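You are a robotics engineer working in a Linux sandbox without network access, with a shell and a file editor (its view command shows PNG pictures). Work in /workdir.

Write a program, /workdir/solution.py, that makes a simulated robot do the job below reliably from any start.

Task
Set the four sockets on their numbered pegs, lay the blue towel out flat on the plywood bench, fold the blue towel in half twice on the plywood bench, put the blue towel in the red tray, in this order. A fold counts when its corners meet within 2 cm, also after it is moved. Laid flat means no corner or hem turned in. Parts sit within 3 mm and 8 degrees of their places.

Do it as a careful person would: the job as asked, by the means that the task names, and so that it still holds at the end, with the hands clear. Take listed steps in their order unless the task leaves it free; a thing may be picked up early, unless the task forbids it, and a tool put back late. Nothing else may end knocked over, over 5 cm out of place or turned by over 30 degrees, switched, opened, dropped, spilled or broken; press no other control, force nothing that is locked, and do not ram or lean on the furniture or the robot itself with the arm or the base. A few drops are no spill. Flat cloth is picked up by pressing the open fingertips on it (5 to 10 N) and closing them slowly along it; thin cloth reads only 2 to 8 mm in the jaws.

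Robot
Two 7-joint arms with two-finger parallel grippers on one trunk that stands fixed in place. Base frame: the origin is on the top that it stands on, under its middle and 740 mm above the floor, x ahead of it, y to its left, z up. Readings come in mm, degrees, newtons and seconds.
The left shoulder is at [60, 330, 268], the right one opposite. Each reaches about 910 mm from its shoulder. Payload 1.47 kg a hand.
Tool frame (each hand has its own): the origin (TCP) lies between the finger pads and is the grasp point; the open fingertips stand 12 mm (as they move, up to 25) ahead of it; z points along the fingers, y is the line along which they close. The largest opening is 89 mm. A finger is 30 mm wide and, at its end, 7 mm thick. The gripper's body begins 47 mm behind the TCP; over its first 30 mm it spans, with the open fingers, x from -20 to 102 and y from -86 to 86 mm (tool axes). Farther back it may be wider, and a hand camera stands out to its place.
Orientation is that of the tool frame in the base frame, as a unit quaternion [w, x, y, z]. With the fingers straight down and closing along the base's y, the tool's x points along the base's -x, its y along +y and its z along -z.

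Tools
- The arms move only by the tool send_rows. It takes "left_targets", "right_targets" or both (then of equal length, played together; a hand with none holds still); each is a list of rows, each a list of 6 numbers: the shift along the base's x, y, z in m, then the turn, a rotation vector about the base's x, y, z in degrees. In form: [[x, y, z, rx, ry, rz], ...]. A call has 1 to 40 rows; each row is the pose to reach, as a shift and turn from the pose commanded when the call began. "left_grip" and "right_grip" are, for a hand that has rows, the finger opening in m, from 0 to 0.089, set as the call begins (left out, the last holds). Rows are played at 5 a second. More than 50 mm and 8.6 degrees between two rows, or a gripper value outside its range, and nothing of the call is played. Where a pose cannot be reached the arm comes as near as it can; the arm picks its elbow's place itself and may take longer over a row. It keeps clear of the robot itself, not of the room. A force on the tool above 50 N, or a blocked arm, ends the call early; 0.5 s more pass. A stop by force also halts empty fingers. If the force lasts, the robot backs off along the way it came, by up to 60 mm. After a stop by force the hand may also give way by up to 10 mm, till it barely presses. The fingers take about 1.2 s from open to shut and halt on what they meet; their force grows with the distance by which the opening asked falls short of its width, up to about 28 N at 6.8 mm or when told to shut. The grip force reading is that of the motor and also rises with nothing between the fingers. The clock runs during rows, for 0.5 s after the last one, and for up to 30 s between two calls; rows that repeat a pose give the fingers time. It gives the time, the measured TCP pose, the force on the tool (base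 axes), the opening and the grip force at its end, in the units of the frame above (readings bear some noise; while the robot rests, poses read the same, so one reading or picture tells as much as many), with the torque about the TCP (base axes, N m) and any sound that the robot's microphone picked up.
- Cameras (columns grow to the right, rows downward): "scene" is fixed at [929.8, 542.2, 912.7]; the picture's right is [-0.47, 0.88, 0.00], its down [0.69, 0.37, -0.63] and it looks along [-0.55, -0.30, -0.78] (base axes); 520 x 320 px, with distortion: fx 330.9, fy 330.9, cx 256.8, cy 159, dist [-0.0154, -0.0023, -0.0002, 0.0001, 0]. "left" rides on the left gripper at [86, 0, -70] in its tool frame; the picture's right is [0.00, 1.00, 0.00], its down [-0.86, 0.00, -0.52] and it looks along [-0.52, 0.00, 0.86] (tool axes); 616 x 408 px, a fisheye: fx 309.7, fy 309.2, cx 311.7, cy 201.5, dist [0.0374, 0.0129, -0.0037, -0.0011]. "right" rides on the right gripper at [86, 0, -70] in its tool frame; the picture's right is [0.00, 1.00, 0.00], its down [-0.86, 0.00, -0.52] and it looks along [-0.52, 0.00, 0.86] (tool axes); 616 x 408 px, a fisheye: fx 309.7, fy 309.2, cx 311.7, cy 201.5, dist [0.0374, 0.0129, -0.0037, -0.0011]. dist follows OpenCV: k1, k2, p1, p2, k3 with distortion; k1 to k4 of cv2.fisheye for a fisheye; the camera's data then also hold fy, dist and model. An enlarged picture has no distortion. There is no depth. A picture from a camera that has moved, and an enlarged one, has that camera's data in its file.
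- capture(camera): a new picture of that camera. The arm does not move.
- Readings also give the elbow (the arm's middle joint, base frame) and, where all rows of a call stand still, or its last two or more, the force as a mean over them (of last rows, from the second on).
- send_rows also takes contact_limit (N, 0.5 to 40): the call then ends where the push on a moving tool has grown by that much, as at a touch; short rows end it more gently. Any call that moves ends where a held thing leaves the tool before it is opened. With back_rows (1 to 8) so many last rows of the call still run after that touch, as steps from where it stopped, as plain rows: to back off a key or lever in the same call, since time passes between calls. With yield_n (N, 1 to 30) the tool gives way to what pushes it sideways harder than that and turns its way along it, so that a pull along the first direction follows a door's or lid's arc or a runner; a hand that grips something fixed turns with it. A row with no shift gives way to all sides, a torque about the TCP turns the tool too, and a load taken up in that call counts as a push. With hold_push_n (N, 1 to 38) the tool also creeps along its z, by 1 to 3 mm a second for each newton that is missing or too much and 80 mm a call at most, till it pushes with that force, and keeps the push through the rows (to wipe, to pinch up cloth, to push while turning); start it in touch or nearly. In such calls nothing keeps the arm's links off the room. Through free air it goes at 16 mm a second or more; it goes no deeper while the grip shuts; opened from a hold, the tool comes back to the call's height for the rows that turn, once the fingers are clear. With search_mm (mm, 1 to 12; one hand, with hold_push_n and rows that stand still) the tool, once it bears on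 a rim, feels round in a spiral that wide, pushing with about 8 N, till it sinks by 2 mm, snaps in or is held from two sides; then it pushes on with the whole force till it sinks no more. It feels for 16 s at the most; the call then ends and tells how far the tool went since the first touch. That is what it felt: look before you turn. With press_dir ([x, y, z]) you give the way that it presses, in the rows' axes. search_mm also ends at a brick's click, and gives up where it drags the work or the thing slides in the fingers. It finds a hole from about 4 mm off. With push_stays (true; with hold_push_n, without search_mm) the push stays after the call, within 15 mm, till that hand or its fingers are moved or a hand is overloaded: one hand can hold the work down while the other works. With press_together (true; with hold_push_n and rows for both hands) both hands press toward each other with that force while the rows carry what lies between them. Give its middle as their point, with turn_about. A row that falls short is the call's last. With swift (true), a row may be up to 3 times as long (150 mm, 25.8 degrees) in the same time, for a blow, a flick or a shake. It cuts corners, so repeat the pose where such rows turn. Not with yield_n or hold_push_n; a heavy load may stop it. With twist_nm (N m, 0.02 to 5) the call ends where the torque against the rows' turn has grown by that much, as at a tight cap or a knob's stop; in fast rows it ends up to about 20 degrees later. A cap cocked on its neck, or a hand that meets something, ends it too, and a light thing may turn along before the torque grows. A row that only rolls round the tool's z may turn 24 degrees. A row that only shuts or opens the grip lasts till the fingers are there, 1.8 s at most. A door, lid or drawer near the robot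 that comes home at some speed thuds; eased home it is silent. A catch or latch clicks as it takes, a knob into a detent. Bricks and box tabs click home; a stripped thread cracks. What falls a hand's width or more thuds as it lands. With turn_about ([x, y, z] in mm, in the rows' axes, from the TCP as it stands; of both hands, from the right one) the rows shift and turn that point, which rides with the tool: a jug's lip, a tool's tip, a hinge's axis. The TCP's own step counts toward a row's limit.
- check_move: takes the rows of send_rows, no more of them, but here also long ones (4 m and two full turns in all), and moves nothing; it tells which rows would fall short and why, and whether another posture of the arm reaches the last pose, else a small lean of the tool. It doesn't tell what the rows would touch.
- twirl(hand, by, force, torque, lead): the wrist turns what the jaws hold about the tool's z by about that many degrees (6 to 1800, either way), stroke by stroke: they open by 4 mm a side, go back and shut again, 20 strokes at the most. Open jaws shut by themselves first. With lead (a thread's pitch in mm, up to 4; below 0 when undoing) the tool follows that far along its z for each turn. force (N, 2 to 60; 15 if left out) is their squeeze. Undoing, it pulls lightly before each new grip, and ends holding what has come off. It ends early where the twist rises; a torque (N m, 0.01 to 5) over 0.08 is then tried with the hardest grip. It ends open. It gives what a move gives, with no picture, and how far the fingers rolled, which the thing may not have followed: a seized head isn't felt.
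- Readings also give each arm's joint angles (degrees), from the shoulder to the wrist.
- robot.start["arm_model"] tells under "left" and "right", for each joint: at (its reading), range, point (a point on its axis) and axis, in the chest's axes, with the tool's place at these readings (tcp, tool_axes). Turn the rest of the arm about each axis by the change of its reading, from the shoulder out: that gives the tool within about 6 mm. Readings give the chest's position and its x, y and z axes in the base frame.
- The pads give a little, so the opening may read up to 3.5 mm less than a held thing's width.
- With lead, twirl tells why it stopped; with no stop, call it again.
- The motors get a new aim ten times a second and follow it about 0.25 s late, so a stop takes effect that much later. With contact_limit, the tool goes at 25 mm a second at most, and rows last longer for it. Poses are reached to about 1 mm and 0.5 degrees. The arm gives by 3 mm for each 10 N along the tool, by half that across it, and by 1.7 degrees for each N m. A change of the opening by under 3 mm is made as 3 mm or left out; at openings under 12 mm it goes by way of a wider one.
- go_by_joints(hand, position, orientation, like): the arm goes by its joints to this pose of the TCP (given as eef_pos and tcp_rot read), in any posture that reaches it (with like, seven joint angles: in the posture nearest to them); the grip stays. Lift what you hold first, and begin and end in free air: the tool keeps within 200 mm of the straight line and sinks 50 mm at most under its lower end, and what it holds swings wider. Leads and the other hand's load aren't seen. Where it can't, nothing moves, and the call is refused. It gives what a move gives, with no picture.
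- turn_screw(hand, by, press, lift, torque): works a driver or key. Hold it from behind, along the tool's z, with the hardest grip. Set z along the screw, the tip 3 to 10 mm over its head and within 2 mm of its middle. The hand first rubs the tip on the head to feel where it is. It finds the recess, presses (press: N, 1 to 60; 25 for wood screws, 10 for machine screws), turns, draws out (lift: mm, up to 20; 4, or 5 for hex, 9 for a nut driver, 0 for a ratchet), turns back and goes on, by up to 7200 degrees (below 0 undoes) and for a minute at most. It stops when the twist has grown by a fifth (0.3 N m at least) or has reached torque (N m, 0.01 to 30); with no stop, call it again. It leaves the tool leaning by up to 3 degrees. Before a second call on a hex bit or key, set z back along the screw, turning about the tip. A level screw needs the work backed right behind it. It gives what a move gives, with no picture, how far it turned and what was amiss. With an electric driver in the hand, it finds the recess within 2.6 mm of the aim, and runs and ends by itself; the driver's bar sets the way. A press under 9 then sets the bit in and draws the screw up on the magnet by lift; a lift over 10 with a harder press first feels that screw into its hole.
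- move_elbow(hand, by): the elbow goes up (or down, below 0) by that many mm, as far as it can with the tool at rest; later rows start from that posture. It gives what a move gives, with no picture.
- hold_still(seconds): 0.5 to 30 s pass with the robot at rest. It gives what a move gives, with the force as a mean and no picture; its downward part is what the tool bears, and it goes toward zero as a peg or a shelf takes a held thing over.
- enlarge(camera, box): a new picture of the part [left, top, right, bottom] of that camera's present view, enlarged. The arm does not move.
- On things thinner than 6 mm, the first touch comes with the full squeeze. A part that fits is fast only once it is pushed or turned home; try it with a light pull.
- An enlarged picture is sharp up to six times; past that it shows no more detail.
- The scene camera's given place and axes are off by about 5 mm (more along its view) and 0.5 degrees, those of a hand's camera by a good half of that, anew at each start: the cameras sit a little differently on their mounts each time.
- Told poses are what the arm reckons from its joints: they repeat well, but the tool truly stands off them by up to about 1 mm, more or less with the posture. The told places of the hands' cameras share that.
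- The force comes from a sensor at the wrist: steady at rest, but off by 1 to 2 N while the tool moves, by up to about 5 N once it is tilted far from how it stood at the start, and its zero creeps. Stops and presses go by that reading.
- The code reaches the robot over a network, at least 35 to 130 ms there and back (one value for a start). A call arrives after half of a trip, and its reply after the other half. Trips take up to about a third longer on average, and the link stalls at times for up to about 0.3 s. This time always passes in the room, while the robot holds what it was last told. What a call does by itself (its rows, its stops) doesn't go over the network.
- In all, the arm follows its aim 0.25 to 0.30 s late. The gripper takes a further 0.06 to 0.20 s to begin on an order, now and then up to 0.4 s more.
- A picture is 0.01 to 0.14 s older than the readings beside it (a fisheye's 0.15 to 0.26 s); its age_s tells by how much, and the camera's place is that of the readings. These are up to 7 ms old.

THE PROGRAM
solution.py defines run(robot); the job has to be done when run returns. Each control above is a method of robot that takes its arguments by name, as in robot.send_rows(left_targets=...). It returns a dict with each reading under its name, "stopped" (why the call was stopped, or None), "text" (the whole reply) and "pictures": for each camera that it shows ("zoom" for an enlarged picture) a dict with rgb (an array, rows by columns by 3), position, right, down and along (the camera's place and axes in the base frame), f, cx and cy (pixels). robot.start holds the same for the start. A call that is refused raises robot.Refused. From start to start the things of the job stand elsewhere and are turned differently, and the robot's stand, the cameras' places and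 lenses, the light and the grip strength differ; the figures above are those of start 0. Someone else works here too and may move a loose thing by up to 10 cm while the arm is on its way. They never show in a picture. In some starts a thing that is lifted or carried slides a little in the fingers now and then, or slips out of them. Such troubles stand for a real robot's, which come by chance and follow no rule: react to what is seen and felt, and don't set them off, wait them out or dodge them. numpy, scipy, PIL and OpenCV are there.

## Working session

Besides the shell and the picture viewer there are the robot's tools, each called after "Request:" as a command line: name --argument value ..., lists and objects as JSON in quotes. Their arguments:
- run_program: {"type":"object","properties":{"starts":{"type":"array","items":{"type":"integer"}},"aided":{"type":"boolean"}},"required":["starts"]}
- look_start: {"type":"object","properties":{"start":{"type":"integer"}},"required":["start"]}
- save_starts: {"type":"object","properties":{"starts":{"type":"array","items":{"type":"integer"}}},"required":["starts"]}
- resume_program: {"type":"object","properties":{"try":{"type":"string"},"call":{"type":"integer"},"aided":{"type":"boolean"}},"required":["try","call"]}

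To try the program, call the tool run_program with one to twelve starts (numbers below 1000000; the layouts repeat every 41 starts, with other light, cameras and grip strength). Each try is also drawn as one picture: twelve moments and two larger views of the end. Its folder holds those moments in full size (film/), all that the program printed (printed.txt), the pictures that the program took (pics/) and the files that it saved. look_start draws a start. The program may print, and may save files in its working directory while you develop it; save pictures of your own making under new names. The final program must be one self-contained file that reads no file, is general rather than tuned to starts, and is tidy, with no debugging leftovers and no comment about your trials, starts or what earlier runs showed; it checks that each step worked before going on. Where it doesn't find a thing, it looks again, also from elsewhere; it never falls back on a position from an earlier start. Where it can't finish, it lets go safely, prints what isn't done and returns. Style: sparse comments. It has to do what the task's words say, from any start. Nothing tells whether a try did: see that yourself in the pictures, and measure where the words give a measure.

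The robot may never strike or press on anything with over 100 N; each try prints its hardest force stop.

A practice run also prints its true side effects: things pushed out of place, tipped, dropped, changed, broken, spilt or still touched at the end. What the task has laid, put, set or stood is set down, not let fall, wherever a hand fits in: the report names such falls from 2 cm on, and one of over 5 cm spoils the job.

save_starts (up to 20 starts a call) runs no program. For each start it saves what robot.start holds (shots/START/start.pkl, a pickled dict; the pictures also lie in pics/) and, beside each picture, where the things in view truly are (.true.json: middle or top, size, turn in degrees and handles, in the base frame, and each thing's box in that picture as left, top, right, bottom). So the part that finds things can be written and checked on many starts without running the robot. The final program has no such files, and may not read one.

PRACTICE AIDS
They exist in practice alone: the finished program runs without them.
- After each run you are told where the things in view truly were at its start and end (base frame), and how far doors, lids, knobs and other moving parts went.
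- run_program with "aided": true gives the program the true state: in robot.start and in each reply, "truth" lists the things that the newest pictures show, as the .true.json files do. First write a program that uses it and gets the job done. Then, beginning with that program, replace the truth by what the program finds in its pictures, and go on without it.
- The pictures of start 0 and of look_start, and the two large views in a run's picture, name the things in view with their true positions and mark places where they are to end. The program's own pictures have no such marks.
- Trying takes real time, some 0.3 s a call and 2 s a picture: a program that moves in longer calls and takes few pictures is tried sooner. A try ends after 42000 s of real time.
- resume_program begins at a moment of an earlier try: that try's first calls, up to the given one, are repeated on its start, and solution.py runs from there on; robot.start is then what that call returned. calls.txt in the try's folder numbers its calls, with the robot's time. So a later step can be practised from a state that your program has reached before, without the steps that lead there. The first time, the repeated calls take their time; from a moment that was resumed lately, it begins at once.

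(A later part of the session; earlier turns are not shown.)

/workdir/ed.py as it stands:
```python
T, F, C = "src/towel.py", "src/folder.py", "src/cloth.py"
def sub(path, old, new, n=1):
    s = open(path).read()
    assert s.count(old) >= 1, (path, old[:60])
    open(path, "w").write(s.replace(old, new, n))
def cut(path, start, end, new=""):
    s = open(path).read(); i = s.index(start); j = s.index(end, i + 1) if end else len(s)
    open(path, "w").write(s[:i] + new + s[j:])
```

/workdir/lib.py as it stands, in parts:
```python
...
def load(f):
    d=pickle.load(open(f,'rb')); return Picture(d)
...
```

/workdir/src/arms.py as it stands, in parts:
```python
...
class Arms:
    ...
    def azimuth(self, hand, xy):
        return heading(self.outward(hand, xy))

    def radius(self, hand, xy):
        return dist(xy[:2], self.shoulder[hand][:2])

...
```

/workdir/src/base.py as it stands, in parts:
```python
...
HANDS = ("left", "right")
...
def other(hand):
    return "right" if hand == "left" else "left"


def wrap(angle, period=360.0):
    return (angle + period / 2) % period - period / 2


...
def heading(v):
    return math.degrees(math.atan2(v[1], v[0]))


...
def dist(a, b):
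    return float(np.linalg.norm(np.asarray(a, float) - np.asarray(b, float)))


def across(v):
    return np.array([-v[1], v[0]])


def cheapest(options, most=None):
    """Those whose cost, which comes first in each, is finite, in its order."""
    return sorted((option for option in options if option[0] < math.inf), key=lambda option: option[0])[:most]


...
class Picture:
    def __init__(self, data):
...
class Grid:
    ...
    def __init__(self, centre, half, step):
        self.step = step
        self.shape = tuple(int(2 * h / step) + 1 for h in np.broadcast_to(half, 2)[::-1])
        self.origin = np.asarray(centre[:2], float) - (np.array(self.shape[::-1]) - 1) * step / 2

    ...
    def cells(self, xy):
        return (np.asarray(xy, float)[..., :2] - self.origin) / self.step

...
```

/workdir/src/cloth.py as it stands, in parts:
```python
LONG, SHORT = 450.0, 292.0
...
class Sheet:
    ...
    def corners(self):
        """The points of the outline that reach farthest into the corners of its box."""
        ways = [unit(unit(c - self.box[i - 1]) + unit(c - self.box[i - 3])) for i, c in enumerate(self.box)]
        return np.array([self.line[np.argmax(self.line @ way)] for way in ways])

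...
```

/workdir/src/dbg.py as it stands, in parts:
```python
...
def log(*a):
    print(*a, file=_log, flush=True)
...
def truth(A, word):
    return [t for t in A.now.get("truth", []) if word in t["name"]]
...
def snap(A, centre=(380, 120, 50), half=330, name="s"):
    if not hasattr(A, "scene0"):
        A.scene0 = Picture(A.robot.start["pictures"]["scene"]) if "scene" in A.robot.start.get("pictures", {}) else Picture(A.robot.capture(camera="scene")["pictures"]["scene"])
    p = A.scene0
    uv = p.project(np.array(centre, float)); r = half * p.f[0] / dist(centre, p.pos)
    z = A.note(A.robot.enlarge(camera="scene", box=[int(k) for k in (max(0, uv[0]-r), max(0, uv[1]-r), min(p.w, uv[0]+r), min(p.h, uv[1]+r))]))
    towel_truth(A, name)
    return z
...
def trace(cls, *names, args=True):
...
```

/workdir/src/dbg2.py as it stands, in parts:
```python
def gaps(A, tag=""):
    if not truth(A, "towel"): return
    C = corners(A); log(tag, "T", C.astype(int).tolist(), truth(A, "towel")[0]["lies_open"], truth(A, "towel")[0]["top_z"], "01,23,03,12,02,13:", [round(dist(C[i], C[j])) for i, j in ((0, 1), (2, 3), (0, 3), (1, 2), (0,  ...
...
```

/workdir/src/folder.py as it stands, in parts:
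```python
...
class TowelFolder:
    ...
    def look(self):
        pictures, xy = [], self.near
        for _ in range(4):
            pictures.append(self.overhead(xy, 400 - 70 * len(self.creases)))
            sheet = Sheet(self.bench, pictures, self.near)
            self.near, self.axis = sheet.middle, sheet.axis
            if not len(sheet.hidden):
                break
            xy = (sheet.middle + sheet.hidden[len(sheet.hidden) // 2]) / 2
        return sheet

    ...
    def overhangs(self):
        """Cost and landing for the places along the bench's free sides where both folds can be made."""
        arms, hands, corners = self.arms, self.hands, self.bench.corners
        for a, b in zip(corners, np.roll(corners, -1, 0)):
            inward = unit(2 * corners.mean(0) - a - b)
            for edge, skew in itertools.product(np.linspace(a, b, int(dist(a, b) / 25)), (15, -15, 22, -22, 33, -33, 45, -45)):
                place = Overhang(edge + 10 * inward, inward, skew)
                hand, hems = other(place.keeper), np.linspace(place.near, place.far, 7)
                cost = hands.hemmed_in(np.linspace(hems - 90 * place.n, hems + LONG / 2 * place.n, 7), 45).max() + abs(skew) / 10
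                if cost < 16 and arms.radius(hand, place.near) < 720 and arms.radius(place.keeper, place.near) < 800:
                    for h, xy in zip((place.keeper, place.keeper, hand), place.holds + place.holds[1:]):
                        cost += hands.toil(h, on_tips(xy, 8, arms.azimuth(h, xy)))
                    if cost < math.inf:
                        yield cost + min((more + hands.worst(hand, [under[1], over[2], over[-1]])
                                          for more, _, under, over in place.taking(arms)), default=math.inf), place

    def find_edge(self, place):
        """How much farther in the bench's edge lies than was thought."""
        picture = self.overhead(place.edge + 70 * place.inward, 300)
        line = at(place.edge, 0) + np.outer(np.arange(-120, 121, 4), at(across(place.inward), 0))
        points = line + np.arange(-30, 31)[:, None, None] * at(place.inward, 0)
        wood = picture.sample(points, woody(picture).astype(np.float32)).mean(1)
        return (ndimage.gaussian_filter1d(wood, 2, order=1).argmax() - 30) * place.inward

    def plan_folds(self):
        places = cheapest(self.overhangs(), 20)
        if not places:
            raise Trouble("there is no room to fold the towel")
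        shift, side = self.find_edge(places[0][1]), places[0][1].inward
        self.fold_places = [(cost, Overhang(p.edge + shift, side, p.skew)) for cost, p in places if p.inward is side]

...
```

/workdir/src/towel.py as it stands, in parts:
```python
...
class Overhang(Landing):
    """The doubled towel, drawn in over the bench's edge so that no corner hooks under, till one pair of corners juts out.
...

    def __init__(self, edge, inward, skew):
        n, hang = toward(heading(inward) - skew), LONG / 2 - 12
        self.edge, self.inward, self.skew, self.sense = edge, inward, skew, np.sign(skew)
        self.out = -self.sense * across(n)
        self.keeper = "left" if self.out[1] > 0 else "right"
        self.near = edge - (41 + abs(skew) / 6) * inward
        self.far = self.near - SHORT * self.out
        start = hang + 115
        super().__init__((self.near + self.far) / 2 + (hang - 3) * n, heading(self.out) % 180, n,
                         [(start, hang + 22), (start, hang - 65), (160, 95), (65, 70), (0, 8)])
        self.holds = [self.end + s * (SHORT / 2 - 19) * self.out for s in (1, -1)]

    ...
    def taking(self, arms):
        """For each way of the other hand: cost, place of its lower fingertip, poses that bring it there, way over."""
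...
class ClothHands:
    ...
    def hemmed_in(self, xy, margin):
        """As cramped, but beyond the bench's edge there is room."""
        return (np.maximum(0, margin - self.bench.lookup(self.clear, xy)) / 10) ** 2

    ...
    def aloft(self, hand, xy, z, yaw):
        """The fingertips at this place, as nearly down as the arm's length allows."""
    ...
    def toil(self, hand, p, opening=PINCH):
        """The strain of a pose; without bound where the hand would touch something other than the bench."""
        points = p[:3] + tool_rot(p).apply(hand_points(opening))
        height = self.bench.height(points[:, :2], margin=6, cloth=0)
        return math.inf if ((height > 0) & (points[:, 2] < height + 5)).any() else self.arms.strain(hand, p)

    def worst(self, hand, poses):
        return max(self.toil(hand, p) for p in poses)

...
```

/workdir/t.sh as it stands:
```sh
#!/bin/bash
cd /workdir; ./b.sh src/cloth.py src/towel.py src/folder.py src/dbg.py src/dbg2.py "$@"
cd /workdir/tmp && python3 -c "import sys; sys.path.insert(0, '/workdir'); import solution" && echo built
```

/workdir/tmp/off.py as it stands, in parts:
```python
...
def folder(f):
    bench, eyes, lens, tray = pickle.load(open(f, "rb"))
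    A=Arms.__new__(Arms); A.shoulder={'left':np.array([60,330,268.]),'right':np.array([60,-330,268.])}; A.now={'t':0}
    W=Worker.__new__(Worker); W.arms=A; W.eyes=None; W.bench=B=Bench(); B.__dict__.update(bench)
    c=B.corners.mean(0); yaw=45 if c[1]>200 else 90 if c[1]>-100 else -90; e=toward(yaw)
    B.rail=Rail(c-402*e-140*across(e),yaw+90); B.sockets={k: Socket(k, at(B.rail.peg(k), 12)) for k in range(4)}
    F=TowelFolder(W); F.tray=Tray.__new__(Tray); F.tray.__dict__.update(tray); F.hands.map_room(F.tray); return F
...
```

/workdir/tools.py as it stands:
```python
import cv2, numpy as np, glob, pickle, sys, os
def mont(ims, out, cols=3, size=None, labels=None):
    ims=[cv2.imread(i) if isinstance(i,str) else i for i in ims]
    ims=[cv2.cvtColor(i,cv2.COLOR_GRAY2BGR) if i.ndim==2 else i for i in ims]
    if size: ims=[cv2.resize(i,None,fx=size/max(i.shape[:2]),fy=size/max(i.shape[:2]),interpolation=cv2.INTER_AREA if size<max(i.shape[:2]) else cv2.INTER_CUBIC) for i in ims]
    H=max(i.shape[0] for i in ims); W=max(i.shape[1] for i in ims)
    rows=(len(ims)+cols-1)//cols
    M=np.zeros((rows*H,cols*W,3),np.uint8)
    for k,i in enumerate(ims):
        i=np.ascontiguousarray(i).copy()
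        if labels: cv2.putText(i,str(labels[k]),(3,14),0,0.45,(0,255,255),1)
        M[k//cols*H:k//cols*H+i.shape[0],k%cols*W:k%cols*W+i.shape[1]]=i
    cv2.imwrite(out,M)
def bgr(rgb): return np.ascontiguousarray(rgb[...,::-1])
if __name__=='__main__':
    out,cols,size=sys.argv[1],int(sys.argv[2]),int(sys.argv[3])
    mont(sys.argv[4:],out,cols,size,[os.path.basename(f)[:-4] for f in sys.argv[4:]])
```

```bash
cd /workdir && cat src/dbg.py src/dbg2.py exp/e30.py exp/e42.py exp/full.py exp/e51.py tmp/off.py b.sh; cat v.sh sum.py cn.py
```

```text
import pickle, time
np.set_printoptions(suppress=True, precision=1, linewidth=250)
_n = [0]
_log = open("log.txt", "a")
def log(*a):
    print(*a, file=_log, flush=True)
def keep(name, obj):
    _n[0] += 1
    if isinstance(obj, Picture):
        obj = obj.data
    pickle.dump(obj, open(f"{_n[0]:03d}_{name}.pkl", "wb"))
def truth(A, word):
    return [t for t in A.now.get("truth", []) if word in t["name"]]
def brief(A, hand, tag=""):
    log(tag, hand[0], "t", A.now["t"], A.pos(hand), A.aim[hand][3:].round(), "F", A.force(hand), "w", A.width(hand), A.now[hand+"_grip_force"], "q", A.joints(hand).round().astype(int), "ez", A.now[hand+"_elbow"][2])
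def towel_truth(A, tag=""):
    for t in truth(A, "towel"):
        log(tag, "towel", np.array(t["own_corners"]).astype(int).tolist(), t["lies_open"], t["top_z"])
def snap(A, centre=(380, 120, 50), half=330, name="s"):
    if not hasattr(A, "scene0"):
        A.scene0 = Picture(A.robot.start["pictures"]["scene"]) if "scene" in A.robot.start.get("pictures", {}) else Picture(A.robot.capture(camera="scene")["pictures"]["scene"])
    p = A.scene0
    uv = p.project(np.array(centre, float)); r = half * p.f[0] / dist(centre, p.pos)
    z = A.note(A.robot.enlarge(camera="scene", box=[int(k) for k in (max(0, uv[0]-r), max(0, uv[1]-r), min(p.w, uv[0]+r), min(p.h, uv[1]+r))]))
    towel_truth(A, name)
    return z
def corners(A):
    return np.array(truth(A, "towel")[0]["own_corners"])
def bench_xy(A, u, v):
    b = [t for t in A.robot.start["truth"] if "bench" in t["name"]][0]
    e = toward(b["yaw"])
    return np.array(b["top"][:2]) + u*e + v*across(e)
_take = Eyes.take
def _keep_take(self, hand, box=None):
    P = _take(self, hand, box); A = self.arms
    if hand == "scene":
        keep("scene", dict(P.data, truth=A.now.get("truth"), hand=hand, t=A.now["t"], error=self.error.get(hand), wood=self.wood.get(hand))); return P
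    keep(hand + ("_zoom" if box else ""), dict(P.data, truth=A.now.get("truth"), tcp=A.pos(hand), aim=A.aim[hand].copy(), hand=hand, width=A.width(hand), t=A.now["t"], error=self.error.get(hand), wood=self.wood.get(hand)))
    return P
Eyes.take = _keep_take
def _fmt(v):
    if isinstance(v, Socket): return f"S{v.k}({v.foot.round(1)} tilt {v.tilt:.1f} yaw {v.yaw():.1f})"
    if isinstance(v, Rail): return f"Rail({v.middle.round(1)} {v.yaw:.1f} {v.lift:.1f})"
    if isinstance(v, (Picture,)): return "P"
    if isinstance(v, np.ndarray): return str(v.round(1)) if v.size < 13 else "arr"
    if isinstance(v, (list, tuple)): return "(" + ", ".join(_fmt(x) for x in v[:8]) + ")"
    if isinstance(v, dict): return "{" + ", ".join(f"{k}: {_fmt(x)}" for k, x in v.items()) + "}"
    if isinstance(v, float): return f"{v:.2f}"
    return str(v)[:110] if isinstance(v, (str, int, bool, np.generic, type(None))) else type(v).__name__
_A = []
def trace(cls, *names, args=True):
    for name in names:
        def wrap_(f, name=name):
            def g(*a, **k):
                t0 = time.process_time()
                r = f(*a, **k)
                log(f"[{_A[0].now['t'] if _A else 0} #{_n[0]} cpu{time.process_time()-t0:.1f}] {name}", _fmt(a[1:]) if args else "", "->", _fmt(r))
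                return r
            return g
        f = cls.__dict__[name]
        setattr(cls, name, staticmethod(wrap_(f.__func__)) if isinstance(f, staticmethod) else wrap_(f))
_init = Arms.__init__
def _init2(self, robot):
    _A.append(self); _init(self, robot)
    self.robot = _Spy(robot)
_why = [""]
class _Spy:
    def __init__(self, robot): self._r = robot
    def __getattr__(self, k): return getattr(self._r, k)
    def check_move(self, **k):
        r = self._r.check_move(**k); t = r["text"]; _why[0] = t[t.find("(") + 1:][:70].replace("\n", " "); return r
Arms.__init__ = _init2
_send = Arms.send
def _send2(self, tracks, grips=None, **o):
    r = _send(self, tracks, grips, **o)
    if r or o or grips:
        for h in tracks: brief(self, h, f"   {'HALT ' + r[:150] if r else ''} {grips or ''} {o or ''}")
    for h in tracks:
        if self.now[h + "_elbow"][2] < 330: log("LOW ELBOW", h, self.now[h + "_elbow"], self.joints(h))
    return r
Arms.send = _send2
_possible = Arms.possible
def _possible2(self, ways):
    r = _possible(self, ways)
    if not r: log("   impossible", {h: _fmt(w[-1]) for h, w in ways.items()}, _why[0])
    return r
Arms.possible = _possible2
trace(SocketSetter, "choose", "held", "look_from", "locate")
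trace(Socket, "find"); trace(Rail, "refined", args=False)
def gaps(A, tag=""):
    if not truth(A, "towel"): return
    C = corners(A); log(tag, "T", C.astype(int).tolist(), truth(A, "towel")[0]["lies_open"], truth(A, "towel")[0]["top_z"], "01,23,03,12,02,13:", [round(dist(C[i], C[j])) for i, j in ((0, 1), (2, 3), (0, 3), (1, 2), (0, 2), (1, 3))])
_f0 = _fmt
def _fmt(v):
    if isinstance(v, Tip): return f"Tip({v.xy.round()} a{v.angle:.0f} f{v.flaw:.0f})"
    if isinstance(v, Sheet): return f"Sheet(area {v.area / 1314:.1f} box {dist(*v.box[:2]):.0f}x{dist(*v.box[1:3]):.0f} hid {len(v.hidden)} {' '.join(_fmt(t)[3:] for t in v.tips)})"
    if isinstance(v, Hem): return f"Hem({v.tip.xy.round()} {heading(v.along):.0f} free {v.free:.0f})"
    if isinstance(v, Overhang): return f"Over({v.keeper} skew {v.skew} edge {v.edge.round()} near {v.near.round()} far {v.far.round()})"
    if isinstance(v, Landing): return f"Land({v.end.round()} {v.angle} n {v.n.round(1)})"
    if isinstance(v, Tray): return f"Tray({v.middle.round()} {v.yaw} {v.sure})"
    return _f0(v)
_look = TowelFolder.look
def _look2(self):
    s = _look(self); log(f"[{self.arms.now['t']} #{_n[0]}] LOOK", _fmt(s), "misfit", [round(s.misfit(*d)) for d in ((450, 292), (292, 225), (225, 146))], "faults", s.faults().round(1)); gaps(self.arms); return s
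TowelFolder.look = _look2
_tray = Tray.__init__
def _tray2(self, *a):
    _tray(self, *a); log("TRAY", _fmt(self), [(t["top"], t["yaw"]) for t in truth(_A[0], "tray") if "top" in t])
Tray.__init__ = _tray2
SNAP = [True]
def _snapper(cls, name, z=80):
    f = cls.__dict__[name]
    def g(self, *a, **k):
        r = f(self, *a, **k)
        if SNAP[0]: snap(self.arms, (*self.centre, z), 380)
        return r
    setattr(cls, name, g)
trace(ClothHands, "lay", "take", "hoist", args=False); trace(Arms, "unwind")
_ov = TowelFolder.overhead
def _ov2(self, xy, z):
    r = _ov(self, xy, z)
    if z == 260: log(f"[{self.arms.now['t']} #{_n[0]} cpu0] peek"); gaps(self.arms, "   PEEK")
    return r
TowelFolder.overhead = _ov2
import os
def start_towel(robot, plan=True):
    W = Worker(robot); B = W.bench; F = TowelFolder(W)
    for h in HANDS: W.arms.withdraw(h, 120)
    W.arms.note(robot.capture(camera="scene"))
    b = [t for t in W.arms.now["truth"] if "bench" in t["name"]][0]; e = toward(b["yaw"])
    cam = robot.capture(camera="scene")["pictures"]["scene"]["position"]
    name = "/workdir/tmp/state_%d_%d_%d.pkl" % tuple(cam)
    B.rail = Rail(np.array(b["top"][:2]) - 402 * e - 140 * across(e), b["yaw"] + 90)
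    B.sockets = {k: Socket(k, at(B.rail.peg(k), 12)) for k in range(4)}
    if os.path.exists(name):
        bench, eyes, lens, tray = pickle.load(open(name, "rb"))
        B.__dict__.update(bench); W.eyes.error, W.eyes.wood = eyes; W.eyes.lens = {h: Picture(d) for h, d in lens.items()}
        F.tray = Tray.__new__(Tray); F.tray.__dict__.update(tray); F.hands.map_room(F.tray)
        C = corners(W.arms)[:, :2]; F.near, F.axis = C.mean(0), toward(90)
        if plan: F.plan_folds()
        return F
    F.begin()
    pickle.dump(({k: v for k, v in B.__dict__.items() if isinstance(v, np.ndarray)}, (W.eyes.error, W.eyes.wood), {h: p.data for h, p in W.eyes.lens.items()}, F.tray.__dict__), open(name, "wb"))
    return F
def raw(A, hand, half=45, point=None):
    rot = A.rot(hand); q = rot.inv().apply((tips_of(A.aim[hand]) if point is None else point) - A.pos(hand)) - CAMERA_AT
    c = CAMERA_AXES @ q; r = math.hypot(*c[:2]); uv = c[:2] / r * math.atan2(r, c[2]) * 312 + [310, 202]; k = min(200, max(52, half * 310 / np.linalg.norm(q)))
    uv = np.clip(uv, k, [616 - k, 408 - k])
    if A.moving: A.wait(0.5)
    A.note(A.robot.enlarge(camera=hand, box=[int(v) for v in (uv[0] - k, uv[1] - k, uv[0] + k, uv[1] + k)]))
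def quick(robot):
    W = Worker(robot); H = ClothHands(W); return W.arms, H
def _step(cls, *names):
    for name in names:
        def w(f, name=name):
            def g(self, *a, **k):
                log(f"[{self.arms.now['t']} #{_n[0]}] STEP {name}")
                try:
                    return f(self, *a, **k)
                except Trouble as e:
                    log(f"[{self.arms.now['t']} #{_n[0]}] TROUBLE in {name}: {e}"); raise
            return g
        setattr(cls, name, w(cls.__dict__[name]))
_step(TowelFolder, "gather", "take_peak", "spread", "fold", "stow"); _step(ClothHands, "catch", "unpinch", "flatten")
def _watch(cls, *names):
    for name in names:
        def w(f, name=name):
            def g(self, *a, **k):
                try:
                    return f(self, *a, **k)
                except Trouble as e:
                    log(f"[{self.arms.now['t']} #{_n[0]}] TROUBLE in {name}: {e}"); raise
            return g
        setattr(cls, name, w(cls.__dict__[name]))
_watch(TowelFolder, "look"); _watch(ClothHands, "take"); _watch(SocketSetter, "step")
_look3 = TowelFolder.look
def _look4(self):
    if self.arms.now["t"] > TMAX: raise SystemError("late")
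    return _look3(self)
TowelFolder.look = _look4
TMAX = 9999
_ho = ClothHands.hoist
def _ho2(self, *a, **k):
    r = _ho(self, *a, **k); A = self.arms; snap(A, (*self.line()[0], a[0] / 2), 280); gaps(A, "   HANG"); return r
ClothHands.hoist = _ho2
def run(robot):
    F = start_towel(robot); A = F.arms
    for k in range(6):
        if F.advance(F.look()): break
TMAX = 620
def run(robot):
    W = Worker(robot)
    try:
        SocketSetter(W).set_all()
        log(f"[{W.arms.now['t']} #{_n[0]}] STEP sockets done")
        TowelFolder(W).do_all()
        log("STEP DONE")
    except (Trouble, SystemError) as e:
        log("TROUBLE end", e); print("TROUBLE", e)
    log("END", W.arms.now["t"])
_f1 = _fmt
def _fmt(v):
    if isinstance(v, Tail): return f"Tail({v.tip.round()} d{v.doubt:.1f} {v.guess} c{v.cost:.0f})"
    return _f1(v)
trace(ClothHands, "find_tail", "tauten", args=False)
_ft = ClothHands.find_tail
def _ft2(self, *a):
    r = _ft(self, *a)
    if truth(self.arms, "towel"): C = corners(self.arms); log("    TAIL", C[np.argsort(C[:, 2])[:2]].astype(int).tolist(), "hold z", max(self.arms.aim[h][2] for h in HANDS).round())
    return r
ClothHands.find_tail = _ft2
import sys,glob,pickle,time; sys.path.insert(0,'/workdir')
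from solution import *
def folder(f):
    bench, eyes, lens, tray = pickle.load(open(f, "rb"))
    A=Arms.__new__(Arms); A.shoulder={'left':np.array([60,330,268.]),'right':np.array([60,-330,268.])}; A.now={'t':0}
    W=Worker.__new__(Worker); W.arms=A; W.eyes=None; W.bench=B=Bench(); B.__dict__.update(bench)
    c=B.corners.mean(0); yaw=45 if c[1]>200 else 90 if c[1]>-100 else -90; e=toward(yaw)
    B.rail=Rail(c-402*e-140*across(e),yaw+90); B.sockets={k: Socket(k, at(B.rail.peg(k), 12)) for k in range(4)}
    F=TowelFolder(W); F.tray=Tray.__new__(Tray); F.tray.__dict__.update(tray); F.hands.map_room(F.tray); return F
if __name__=='__main__':
  for f in sorted(glob.glob('/workdir/tmp/state*')):
    F=folder(f); t=time.time(); P=cheapest(F.overhangs()); print(f[19:],F.tray.middle.round(),len(P),round(time.time()-t,1))
    for c,p in P[:4]: print('  ',round(c,1),p.keeper,p.skew,p.near.round(),p.end.round(),[(round(m+F.hands.worst(other(p.keeper),u+o),1),u[0][3:].round()) for m,_,u,o in cheapest(p.taking(F.arms)) if F.hands.worst(other(p.keeper),u+o)<99][:2])
#!/bin/bash
cd /workdir; ./mk.sh src/base.py src/arms.py src/edges.py src/eyes.py src/things.py src/bench.py src/sockets.py "$@"
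#!/bin/bash
cd /workdir; G=${G:-"LOOK|T \[|lay|STEP|TROUB|imposs|: 0"} W=${W:-170} ./lg.sh; d=$(ls -d runs/* | tail -1); rm -f tmp/m.png; python3 tools.py tmp/m.png ${1:-3} ${2:-440} $d/pics/*zoom.png 2>/dev/null
import sys,re,glob
# sum.py run-prefix : one line per run of the steps and looks
for d in sorted(sum((glob.glob(f'runs/{a}*') for a in sys.argv[1:]),[])):
    out=[]; L=open(d+'/log.txt').read().split('\n')
    for i,l in enumerate(L):
        m=re.search(r'#(\d+)\] LOOK Sheet\(area ([\d.]+).*misfit \[(\d+), (\d+), (\d+)\]',l)
        if m:
            g=re.search(r'\]\] ([\d.]+) ([\d.]+) 01.*\[(.*)\]',L[i+1]); mis=min(map(int,m.groups()[2:]))
            gs=[int(x) for x in g.group(3).split(',')] if g else []
            out.append(f"#{m.group(1)}:{float(m.group(2)):.0f}%"+(f"/f{max(map(float,l.split('faults')[1].strip(' []').split()))}" if float(m.group(2))>85 and 'faults' in l else f"/m{mis}" if mis<30 else "")+(f"/g{[x for x in gs if x<70]}".replace(' ','') if mis<22 and any(x<70 for x in gs) else ""))
        elif 'STEP' in l:
            s=l.split('STEP ')[1]
            if not out or out[-1]!=s: out.append(s if 'sockets' not in s else 'S@'+l[1:].split('.')[0])
        elif 'TROUBLE' in l:
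            s='!'+l.split('TROUBLE')[1].split(':',1)[-1].strip().replace('the towel','T')[:48]+'!'
            if not out or out[-1]!=s: out.append(s)
        elif l.startswith('END'): out.append(l)
    print(d[5:], ' '.join(out).replace('catch take_peak','M').replace('gather ','G'))
import sys,re
# cn.py run pattern : call numbers at log lines matching pattern
for a in sys.argv[2:]:
    d='runs/'+a.replace('_','_start'); C=[l.split() for l in open(d+'/calls.txt')]
    out=[]
    for l in open(d+'/log.txt'):
        if re.search(sys.argv[1],l) and l.startswith('['):
            t=float(l[1:].split()[0]); out.append((l.split('] ')[1].strip()[:16], max(int(c[0]) for c in C if float(c[1])<=t+0.01), t))
    print(a,out[:6])
```

```bash
cd /workdir && python3 - <<'E'
from ed import *
sub(F, "400 - 70 * len(self.creases)", "400 if self.loose is None else 270")
E
./t.sh exp/e30.py exp/e42.py; cd tmp; ls state*; cat > room.py <<'E'
from off import *
ims=[]
for f in sorted(glob.glob('/workdir/tmp/state*')):
    F=folder(f); B=F.bench; H=F.hands
    im=np.zeros(B.grid.shape+(3,),np.uint8); im[B.top]=(120,160,200); im[H.clear<0]=(0,0,160); im[B.wall]=(160,80,0)
    im=cv2.resize(im,None,fx=2,fy=2,interpolation=0)
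    P=cheapest(F.overhangs())
    for c,p in P[:1]:
        q=np.array([p.near,p.far,p.far+225*p.n,p.near+225*p.n]); cv2.polylines(im,[(B.grid.cells(q)*2).astype(np.int32)],True,(255,255,255),1)
    im=np.ascontiguousarray(im[::-1][40:640,100:520]); cv2.putText(im,f[19:],(0,15),0,0.5,(255,255,255)); ims.append(cv2.resize(im,None,fx=.7,fy=.7))
while len(ims)%5: ims.append(0*ims[0])
cv2.imwrite('m.png',np.vstack([np.hstack(ims[i:i+5]) for i in range(0,len(ims),5)]))
E
python3 room.py; grep -h -A8 '"socket rail\|rail' ../shots/2/pics/*scene.true.json | head -30
```

```text
built
state_600_865_784.pkl
state_635_-657_1002.pkl
state_929_542_912.pkl
state_931_-589_1111.pkl
state_972_-472_673.pkl
state_982_377_781.pkl
```

View /workdir/tmp/m.png

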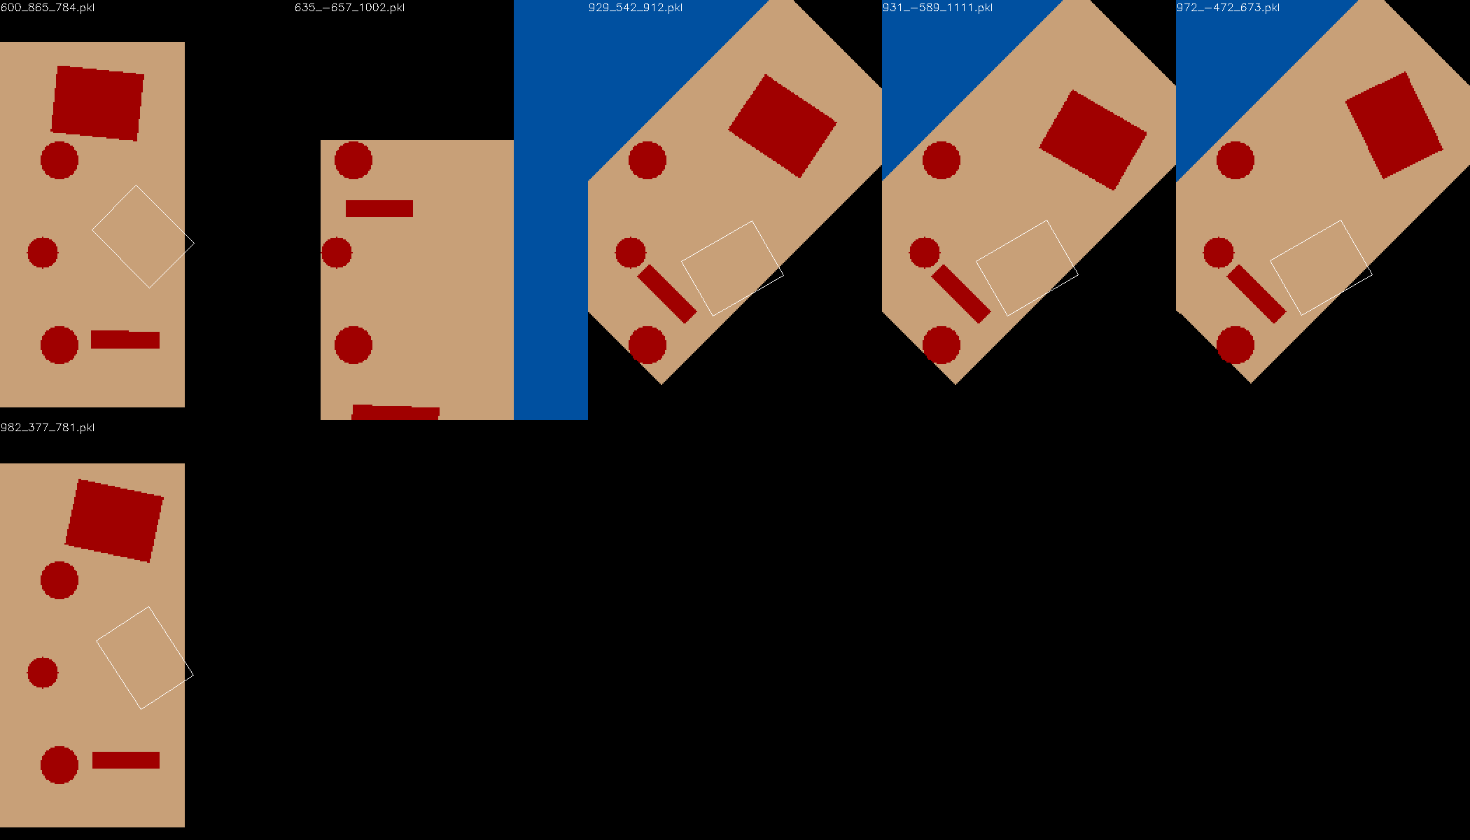

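```bash
cd /workdir && python3 - <<'E'
from ed import *
sub(T, "def __init__(self, edge, inward, skew):", "def __init__(self, edge, inward, skew, keeper):")
sub(T, """        self.out = -self.sense * across(n)
        self.keeper = "left" if self.out[1] > 0 else "right"
""", """        self.keeper, self.out = keeper, -self.sense * across(n)
""")
sub(T, """        start = hang + 115
        super().__init__((self.near + self.far) / 2 + (hang - 3) * n, heading(self.out) % 180, n,""",
"""        start, angle = hang + 115, 90 + wrap(heading(self.out) + (-90 if keeper == "left" else 90))
        super().__init__((self.near + self.far) / 2 + (hang - 3) * n, angle, n,""")
cut(F, "            for edge, skew in itertools.product(", "    def find_edge", '''            edges = np.linspace(a, b, int(dist(a, b) / 25)) + 10 * inward
            for edge, skew, keeper in itertools.product(edges, (15, -15, 22, -22, 33, -33, 45, -45), HANDS):
                place, hand = Overhang(edge, inward, skew, keeper), other(keeper)
                if abs(place.angle - 90) > 115 or arms.radius(hand, place.near) > 720:
                    continue
                hems = np.linspace(place.near, place.far, 7)
                cost = hands.hemmed_in(np.linspace(hems - 90 * place.n, hems + LONG / 2 * place.n, 7), 45).max()
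                if cost < 16:
                    cost += abs(skew) / 10 + (max(0, abs(place.angle - 90) - 60) / 20) ** 2
                    for h, xy in zip((keeper, keeper, hand), place.holds + place.holds[1:]):
                        cost += hands.toil(h, hands.aloft(h, xy, 8, arms.azimuth(h, xy)))
                    if cost < math.inf:
                        yield cost + min((more + hands.worst(hand, [under[1], over[2], over[-1]])
                                          for more, _, under, over in place.taking(arms)), default=math.inf), place

''')
sub(F, "Overhang(p.edge + shift, side, p.skew)", "Overhang(p.edge + shift, side, p.skew, p.keeper)")
E
./t.sh exp/e30.py exp/e42.py; cd tmp; python3 off.py; python3 - <<'E'
import json,glob
for s in (2,38,0,6,13,17,21,30):
    for t in json.load(open(glob.glob(f'/workdir/shots/{s}/pics/*scene*.true.json')[0])):
        if any(w in t['name'] for w in ('rail','peg','bench')) and 'socket' != t['name'][-6:]: print(s,t['name'],t.get('top'),t.get('size'),t.get('yaw'))
E
```

```text
built
600_865_784.pkl [195. 534.] 39 1.0
   9.2 right -45 [544.  36.] [292.  -9.] [(np.float64(6.8), array([145., -41., -41.])), (np.float64(4.9), array([125., -32., -32.]))]
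   9.2 right -33 [542. -15.] [286.  -7.] [(np.float64(5.9), array([113., -38., -25.])), (np.float64(8.6), array([133., -38., -25.]))]
   9.3 right -45 [544.  11.] [292. -34.] [(np.float64(4.9), array([125., -32., -32.]))]
   9.4 right -33 [542.  11.] [286.  19.] [(np.float64(5.4), array([113., -38., -25.])), (np.float64(7.9), array([133., -38., -25.]))]
635_-657_1002.pkl [ 207. -668.] 0 0.1
929_542_912.pkl [542. 452.] 33 1.3
   4.8 left 15 [550. -78.] [318.  31.] [(np.float64(3.5), array([-140.,  -29.,   50.])), (np.float64(5.5), array([-160.,  -29.,   50.]))]
   4.9 left 15 [568. -60.] [336.  49.] [(np.float64(3.6), array([-140.,  -29.,   50.])), (np.float64(5.5), array([-160.,  -29.,   50.]))]
   5.1 left 15 [586. -41.] [354.  67.] [(np.float64(3.7), array([-140.,  -29.,   50.])), (np.float64(5.8), array([-160.,  -29.,   50.]))]
   5.7 left 22 [551. -78.] [334.  58.] [(np.float64(3.5), array([-147.,  -23.,   53.])), (np.float64(5.5), array([-167.,  -23.,   53.]))]
931_-589_1111.pkl [601. 401.] 30 1.1
   4.8 left 15 [551. -77.] [319.  32.] [(np.float64(3.5), array([-140.,  -29.,   50.])), (np.float64(5.5), array([-160.,  -29.,   50.]))]
   4.9 left 15 [569. -58.] [338.  50.] [(np.float64(3.6), array([-140.,  -29.,   50.])), (np.float64(5.6), array([-160.,  -29.,   50.]))]
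   5.1 left 15 [587. -40.] [356.  69.] [(np.float64(3.7), array([-140.,  -29.,   50.])), (np.float64(5.8), array([-160.,  -29.,   50.]))]
   5.7 left 22 [552. -77.] [335.  59.] [(np.float64(3.5), array([-147.,  -23.,   53.])), (np.float64(5.5), array([-167.,  -23.,   53.]))]
972_-472_673.pkl [627. 455.] 31 1.2
   4.8 left 15 [552. -75.] [321.  34.] [(np.float64(3.5), array([-140.,  -29.,   50.])), (np.float64(5.5), array([-160.,  -29.,   50.]))]
   4.9 left 15 [570. -57.] [339.  52.] [(np.float64(3.6), array([-140.,  -29.,   50.])), (np.float64(5.6), array([-160.,  -29.,   50.]))]
   5.1 left 15 [588. -39.] [357.  70.] [(np.float64(3.7), array([-140.,  -29.,   50.])), (np.float64(5.9), array([-160.,  -29.,   50.]))]
   5.7 left 22 [553. -76.] [337.  60.] [(np.float64(3.5), array([-147.,  -23.,   53.])), (np.float64(5.5), array([-167.,  -23.,   53.]))]
982_377_781.pkl [255. 543.] 44 1.0
   9.1 right -33 [542.  -6.] [286.   2.] [(np.float64(5.7), array([113., -38., -25.])), (np.float64(8.4), array([133., -38., -25.]))]
   9.2 right -45 [544.  46.] [292.   0.] [(np.float64(6.7), array([145., -41., -41.])), (np.float64(4.8), array([125., -32., -32.]))]
   9.3 right -45 [544.  20.] [292. -25.] [(np.float64(7.1), array([145., -41., -41.])), (np.float64(4.9), array([125., -32., -32.]))]
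   9.4 right -45 [544.  -6.] [292. -51.] [(np.float64(5.0), array([125., -32., -32.]))]Traceback (most recent call last):
  File "<stdin>", line 4, in <module>
  File "<stdin>", line 4, in <genexpr>
TypeError: string indices must be integers, not 'str'
```

```bash
cd /workdir/tmp; python3 - <<'E'
import json,glob
for s in (2,38,0,6,13,17,21,30):
    J=json.load(open(glob.glob(f'/workdir/shots/{s}/pics/*scene*.true.json')[0]))
    L=next(v for v in J.values() if isinstance(v,list))
    for t in L:
        if any(w in t['name'] for w in ('rail','bench')): print(s,t['name'],t.get('top'),t.get('size'),t.get('yaw'))
from off import *
F=folder('state_635_-657_1002.pkl'); H=F.hands; A=F.arms
print(F.bench.corners)
for x in (440,480,520):
  for skew in (-15,-22,-33):
    place=Overhang(np.array([x,395.]),np.array([0,-1.]),skew,'right'); hems=np.linspace(place.near,place.far,7)
    print(x,skew,place.angle,H.hemmed_in(np.linspace(hems - 90 * place.n, hems + LONG / 2 * place.n, 7), 45).max(1).round(), [round(H.toil(h,H.aloft(h,xy,8,A.azimuth(h,xy))),1) for h,xy in zip(('right','right','left'),place.holds+place.holds[1:])],[round(m+H.worst('left',u+o),1) for m,_,u,o in place.taking(A)])
E
```

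```text
2 plywood bench [300.0, -250.0, 0.0] [1290.0, 690.0] -90.0
38 plywood bench [300.0, -250.0, 0.0] [1290.0, 690.0] -90.0
0 plywood bench [318.0, 247.0, 0.0] [1290.0, 690.0] 45.0
6 plywood bench [150.0, 0.0, 0.0] [1290.0, 690.0] 90.0
13 plywood bench [150.0, 100.0, 0.0] [1290.0, 690.0] 90.0
17 plywood bench [150.0, 100.0, 0.0] [1290.0, 690.0] 90.0
21 plywood bench [150.0, 100.0, 0.0] [1290.0, 690.0] 90.0
30 plywood bench [150.0, 100.0, 0.0] [1290.0, 690.0] 90.0
[[ -55.  400.]
 [ -55. -905.]
 [ 645. -905.]
 [ 645.  400.]]
440 -15 195.0 [ 0.  0.  1.  0.  0. 12. 42.] [np.float64(1.0), inf, inf] [inf, np.float64(3.2), inf, np.float64(5.0), inf, np.float64(4.1), inf, np.float64(4.5), inf, np.float64(6.4)]
440 -22 202.0 [ 0.  1.  0.  0.  1. 42. 12.] [np.float64(0.9), inf, inf] [inf, np.float64(3.2), inf, np.float64(5.0), inf, np.float64(4.1), inf, np.float64(5.4), inf, np.float64(7.0)]
440 -33 213.0 [ 4.  0.  0.  0. 30.  6.  0.] [np.float64(1.2), np.float64(0.0), np.float64(0.0)] [inf, inf, np.float64(9.3), inf, inf, inf, inf, inf]
480 -15 195.0 [ 0.  0.  0.  0.  0. 12. 42.] [np.float64(1.1), inf, inf] [inf, np.float64(3.2), inf, np.float64(5.1), inf, np.float64(4.1), inf, np.float64(4.6), inf, np.float64(6.5)]
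480 -22 202.0 [ 0.  0.  0.  0.  1. 16.  3.] [np.float64(1.1), inf, inf] [inf, np.float64(3.2), inf, np.float64(5.1), inf, np.float64(4.1), inf, np.float64(4.9), inf, np.float64(6.5)]
480 -33 213.0 [0. 0. 0. 0. 2. 0. 2.] [inf, np.float64(0.0), np.float64(0.0)] [inf, inf, np.float64(9.5), inf, inf, inf, inf, inf]
520 -15 195.0 [0. 0. 0. 0. 0. 7. 4.] [np.float64(1.3), np.float64(0.0), np.float64(0.0)] [inf, np.float64(3.3), inf, np.float64(5.2), inf, np.float64(4.2), inf, np.float64(4.7), inf, np.float64(6.6)]
520 -22 202.0 [0. 0. 0. 0. 0. 0. 2.] [inf, np.float64(0.0), np.float64(0.0)] [inf, np.float64(3.3), inf, np.float64(5.2), inf, np.float64(4.2), inf, np.float64(4.7), inf, np.float64(6.6)]
520 -33 213.0 [ 0.  0.  0.  0.  0.  6. 36.] [inf, np.float64(0.0), np.float64(0.0)] [inf, inf, np.float64(7.6), inf, inf, np.float64(8.9), inf, np.float64(10.6)]
```

```bash
cd /workdir; for s in 2 38 0 1 3 7 6 13 17 21; do echo $s $(grep -o "Rail([^)]*)" runs/090_start$s/log.txt | tail -1); done; grep -n "class Rail" -A32 src/things.py | head -60; python3 tools.py tmp/m.png 2 700 shots/2/pics/*scene.png shots/38/pics/*scene.png
```

```text
2 Rail([160. 151.6] -0.3 0.0)
38 Rail([159.9 151.7] -0.7 -0.7)
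0 Rail([ 132.8 -136. ] 135.1 -0.3)
1 Rail([ 133. -136.3] 134.7 -0.2)
3 Rail([ 133. -137.3] 135.0 -0.0)
7 Rail([ 133.3 -136.5] 134.9 0.0)
6 Rail([ 289.5 -402.2] -179.7 0.1)
13 Rail([ 289.8 -301.8] 180.3 0.2)
17 Rail([ 289.6 -301.9] 180.2 -0.8)
21 Rail([ 290.2 -302.7] 180.3 -0.0)
71:class Rail:
72-    def __init__(self, middle, yaw, lift=0.0):
73-        self.middle, self.yaw, self.lift = np.array(middle, float), yaw, lift
74-
75-    def peg(self, k):
76-        return self.middle + (k - 1.5) * PEG_PITCH * toward(self.yaw)
77-
78-    def tag(self, k):
79-        return self.peg(k) + TAG_OFFSET * across(toward(self.yaw))
80-
81-    def gap(self, xy):
82-        """Distance from the rail's plate."""
83-        along = toward(self.yaw)
84-        offset = np.asarray(xy)[..., :2] - self.middle - 9 * across(along)
85-        return np.hypot(np.maximum(abs(offset @ along) - 120, 0), np.maximum(abs(offset @ across(along)) - 31, 0))
86-
87-    @staticmethod
88-    def spot(pictures):
89-        """The row of coloured tags on a dark plate; nearer pictures count for more."""
90-        seen = [(k, m[0], dist(p.pos, at(m[0], 0))) for p in pictures for k in range(4) for m in marks(p, k, RAIL_TOP)]
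91-        best, votes = None, 0
92-        for (i, a, _), (j, b, _) in itertools.product(seen, seen):
93-            if j - i < 2 or abs(dist(a, b) - (j - i) * PEG_PITCH) > 10:
94-                continue
95-            along = unit(b - a)
96-            rail = Rail((a + b) / 2 + (3 - i - j) * PEG_PITCH / 2 * along - TAG_OFFSET * across(along), heading(along))
97-            near = [(k, far ** -4 / (9 + dist(xy, rail.tag(k)) ** 2)) for k, xy, far in seen if dist(xy, rail.tag(k)) < 10]
98-            plate = np.array([[at(rail.peg(k + 0.5), RAIL_TOP) for k in range(3)]])
99-            dark = any(np.median(p.sample(plate, p.tint)[..., 1]) > 0.2 for p in pictures)
100-            if dark and len({k for k, _ in near}) > 2 and sum(w for _, w in near) > votes:
101-                best, votes = rail, sum(w for _, w in near)
102-        return best
103-
```

View /workdir/tmp/m.png

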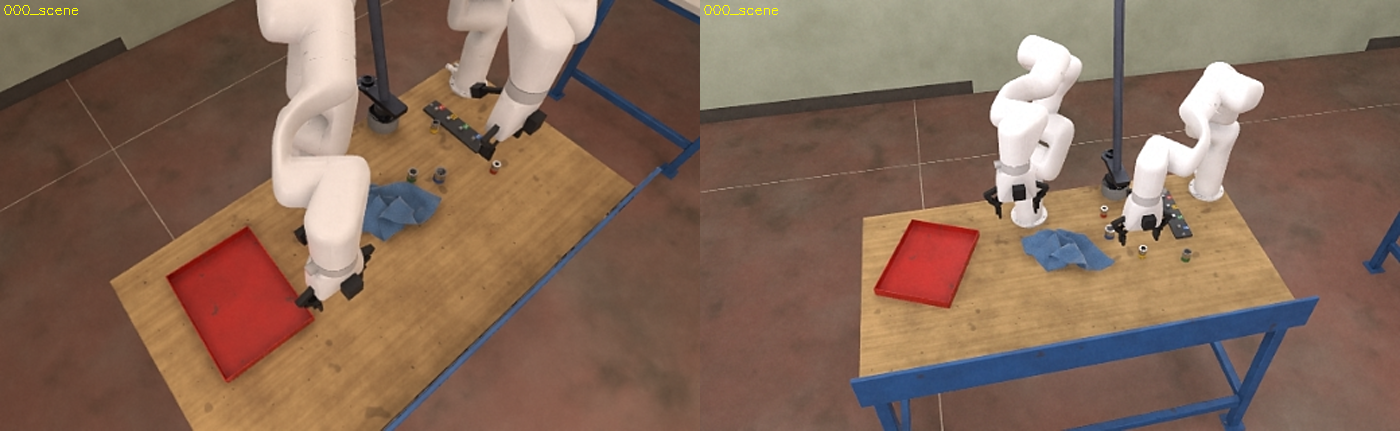

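```bash
cd /workdir && python3 - <<'E'
from ed import *
sub(F, "int(dist(a, b) / 25)) + 10 * inward", "int(dist(a, b) / 10)) + 10 * inward")
sub(F, "cheapest(self.overhangs(), 20)", "cheapest(self.overhangs(), 60)")
E
cat > exp/e63.py <<'E'
def _after(cls, name, z=30, half=260):
    f = cls.__dict__[name]
    def g(self, *a, **k):
        try:
            return f(self, *a, **k)
        finally:
            A = self.arms; snap(A, (*corners(A).mean(0)[:2], z) if truth(A, "towel") else (380, 0, z), half); gaps(A, "   " + name)
    setattr(cls, name, g)
_after(ClothHands, "turn_over"); _after(TowelFolder, "find_pairs")
_fp = TowelFolder.find_pairs
def _fp2(self, place):
    log("   pairs planned", place.near, place.far); _fp(self, place); log("   pairs found", place.near, place.far)
TowelFolder.find_pairs = _fp2
trace(TowelFolder, "find_edge")
E
./t.sh exp/e30.py exp/e42.py exp/e63.py; cd tmp; python3 off.py | grep -A4 "^635"
```

```text
built
635_-657_1002.pkl [ 207. -668.] 3 0.3
   17.1 right -22 [501. 435.] [444. 185.] [(np.float64(3.3), array([192.,  22., -54.])), (np.float64(5.2), array([212.,  22., -54.]))]
   19.3 right -15 [521. 433.] [435. 193.] [(np.float64(3.3), array([185.,  15., -56.])), (np.float64(5.2), array([205.,  15., -56.]))]
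   22.2 right -22 [491. 435.] [434. 185.] [(np.float64(3.3), array([192.,  22., -54.])), (np.float64(5.1), array([212.,  22., -54.]))]
929_542_912.pkl [542. 452.] 86 3.3
```

Request:
resume_program --try "090_start7" --call 241 --aided true

```text
start 7: the program crashed; ended at 435 s after 57 calls; force stops 0; side effects: shop towel is still touched; picture: runs/102_start7/film.png
truly, at the start (base frame, mm): thirteen millimetre socket middle [75.0, 16.0, 19.0], turned 43.0 degrees; seventeen millimetre socket middle [285.0, -185.0, 19.0], turned -86.0 degrees; nineteen millimetre socket middle [129.0, 147.0, 19.0], turned 145.0 degrees; twenty-four millimetre socket middle [236.0, -88.0, 19.0], turned -150.0 degrees; blue towel middle [381.0, 144.0, 16.0], its own corners [[342.0, 88.0, 1.0], [489.0, 168.0, 1.0], [450.0, 202.0, 24.0], [233.0, 94.0, 1.0]], 26% lying open; plywood bench top [318.0, 247.0, 0.0], turned 45.0 degrees; red tray top [602.0, 400.0, 4.0], turned 60.0 degrees; red tray middle [602.0, 400.0, 15.0], turned 60.0 degrees
truly, at the end (base frame, mm): thirteen millimetre socket middle [188.0, -191.0, 31.0], turned 44.0 degrees; seventeen millimetre socket middle [151.0, -154.0, 31.0], turned -44.0 degrees; nineteen millimetre socket middle [115.0, -117.0, 31.0], turned -137.0 degrees; twenty-four millimetre socket middle [78.0, -81.0, 31.0], turned -136.0 degrees; blue towel middle [406.0, -22.0, 1.0], its own corners [[583.0, -32.0, -30.0], [573.0, -30.0, -36.0], [331.0, -194.0, 1.0], [340.0, -186.0, 3.0]], 49% lying open; plywood bench top [318.0, 247.0, 0.0], turned 45.0 degrees; red tray top [602.0, 400.0, 4.0], turned 60.0 degrees; red tray middle [602.0, 400.0, 15.0], turned 60.0 degrees
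Traceback (most recent call last):
  File "solution.py", line 2602, in run
    if F.advance(F.look()): break
       ~~~~~~~~~^^^^^^^^^^
  File "solution.py", line 2141, in advance
    self.fold(sheet)
    ~~~~~~~~~^^^^^^^
  File "solution.py", line 2570, in g
    return f(self, *a, **k)
  File "solution.py", line 2353, in fold
    hands.turn_over(place)
    ~~~~~~~~~~~~~~~^^^^^^^
  File "solution.py", line 2609, in g
    return f(self, *a, **k)
  File "solution.py", line 1976, in turn_over
    raise Trouble("the corners are out of reach")
<run_path>.Trouble: the corners are out of reach
```

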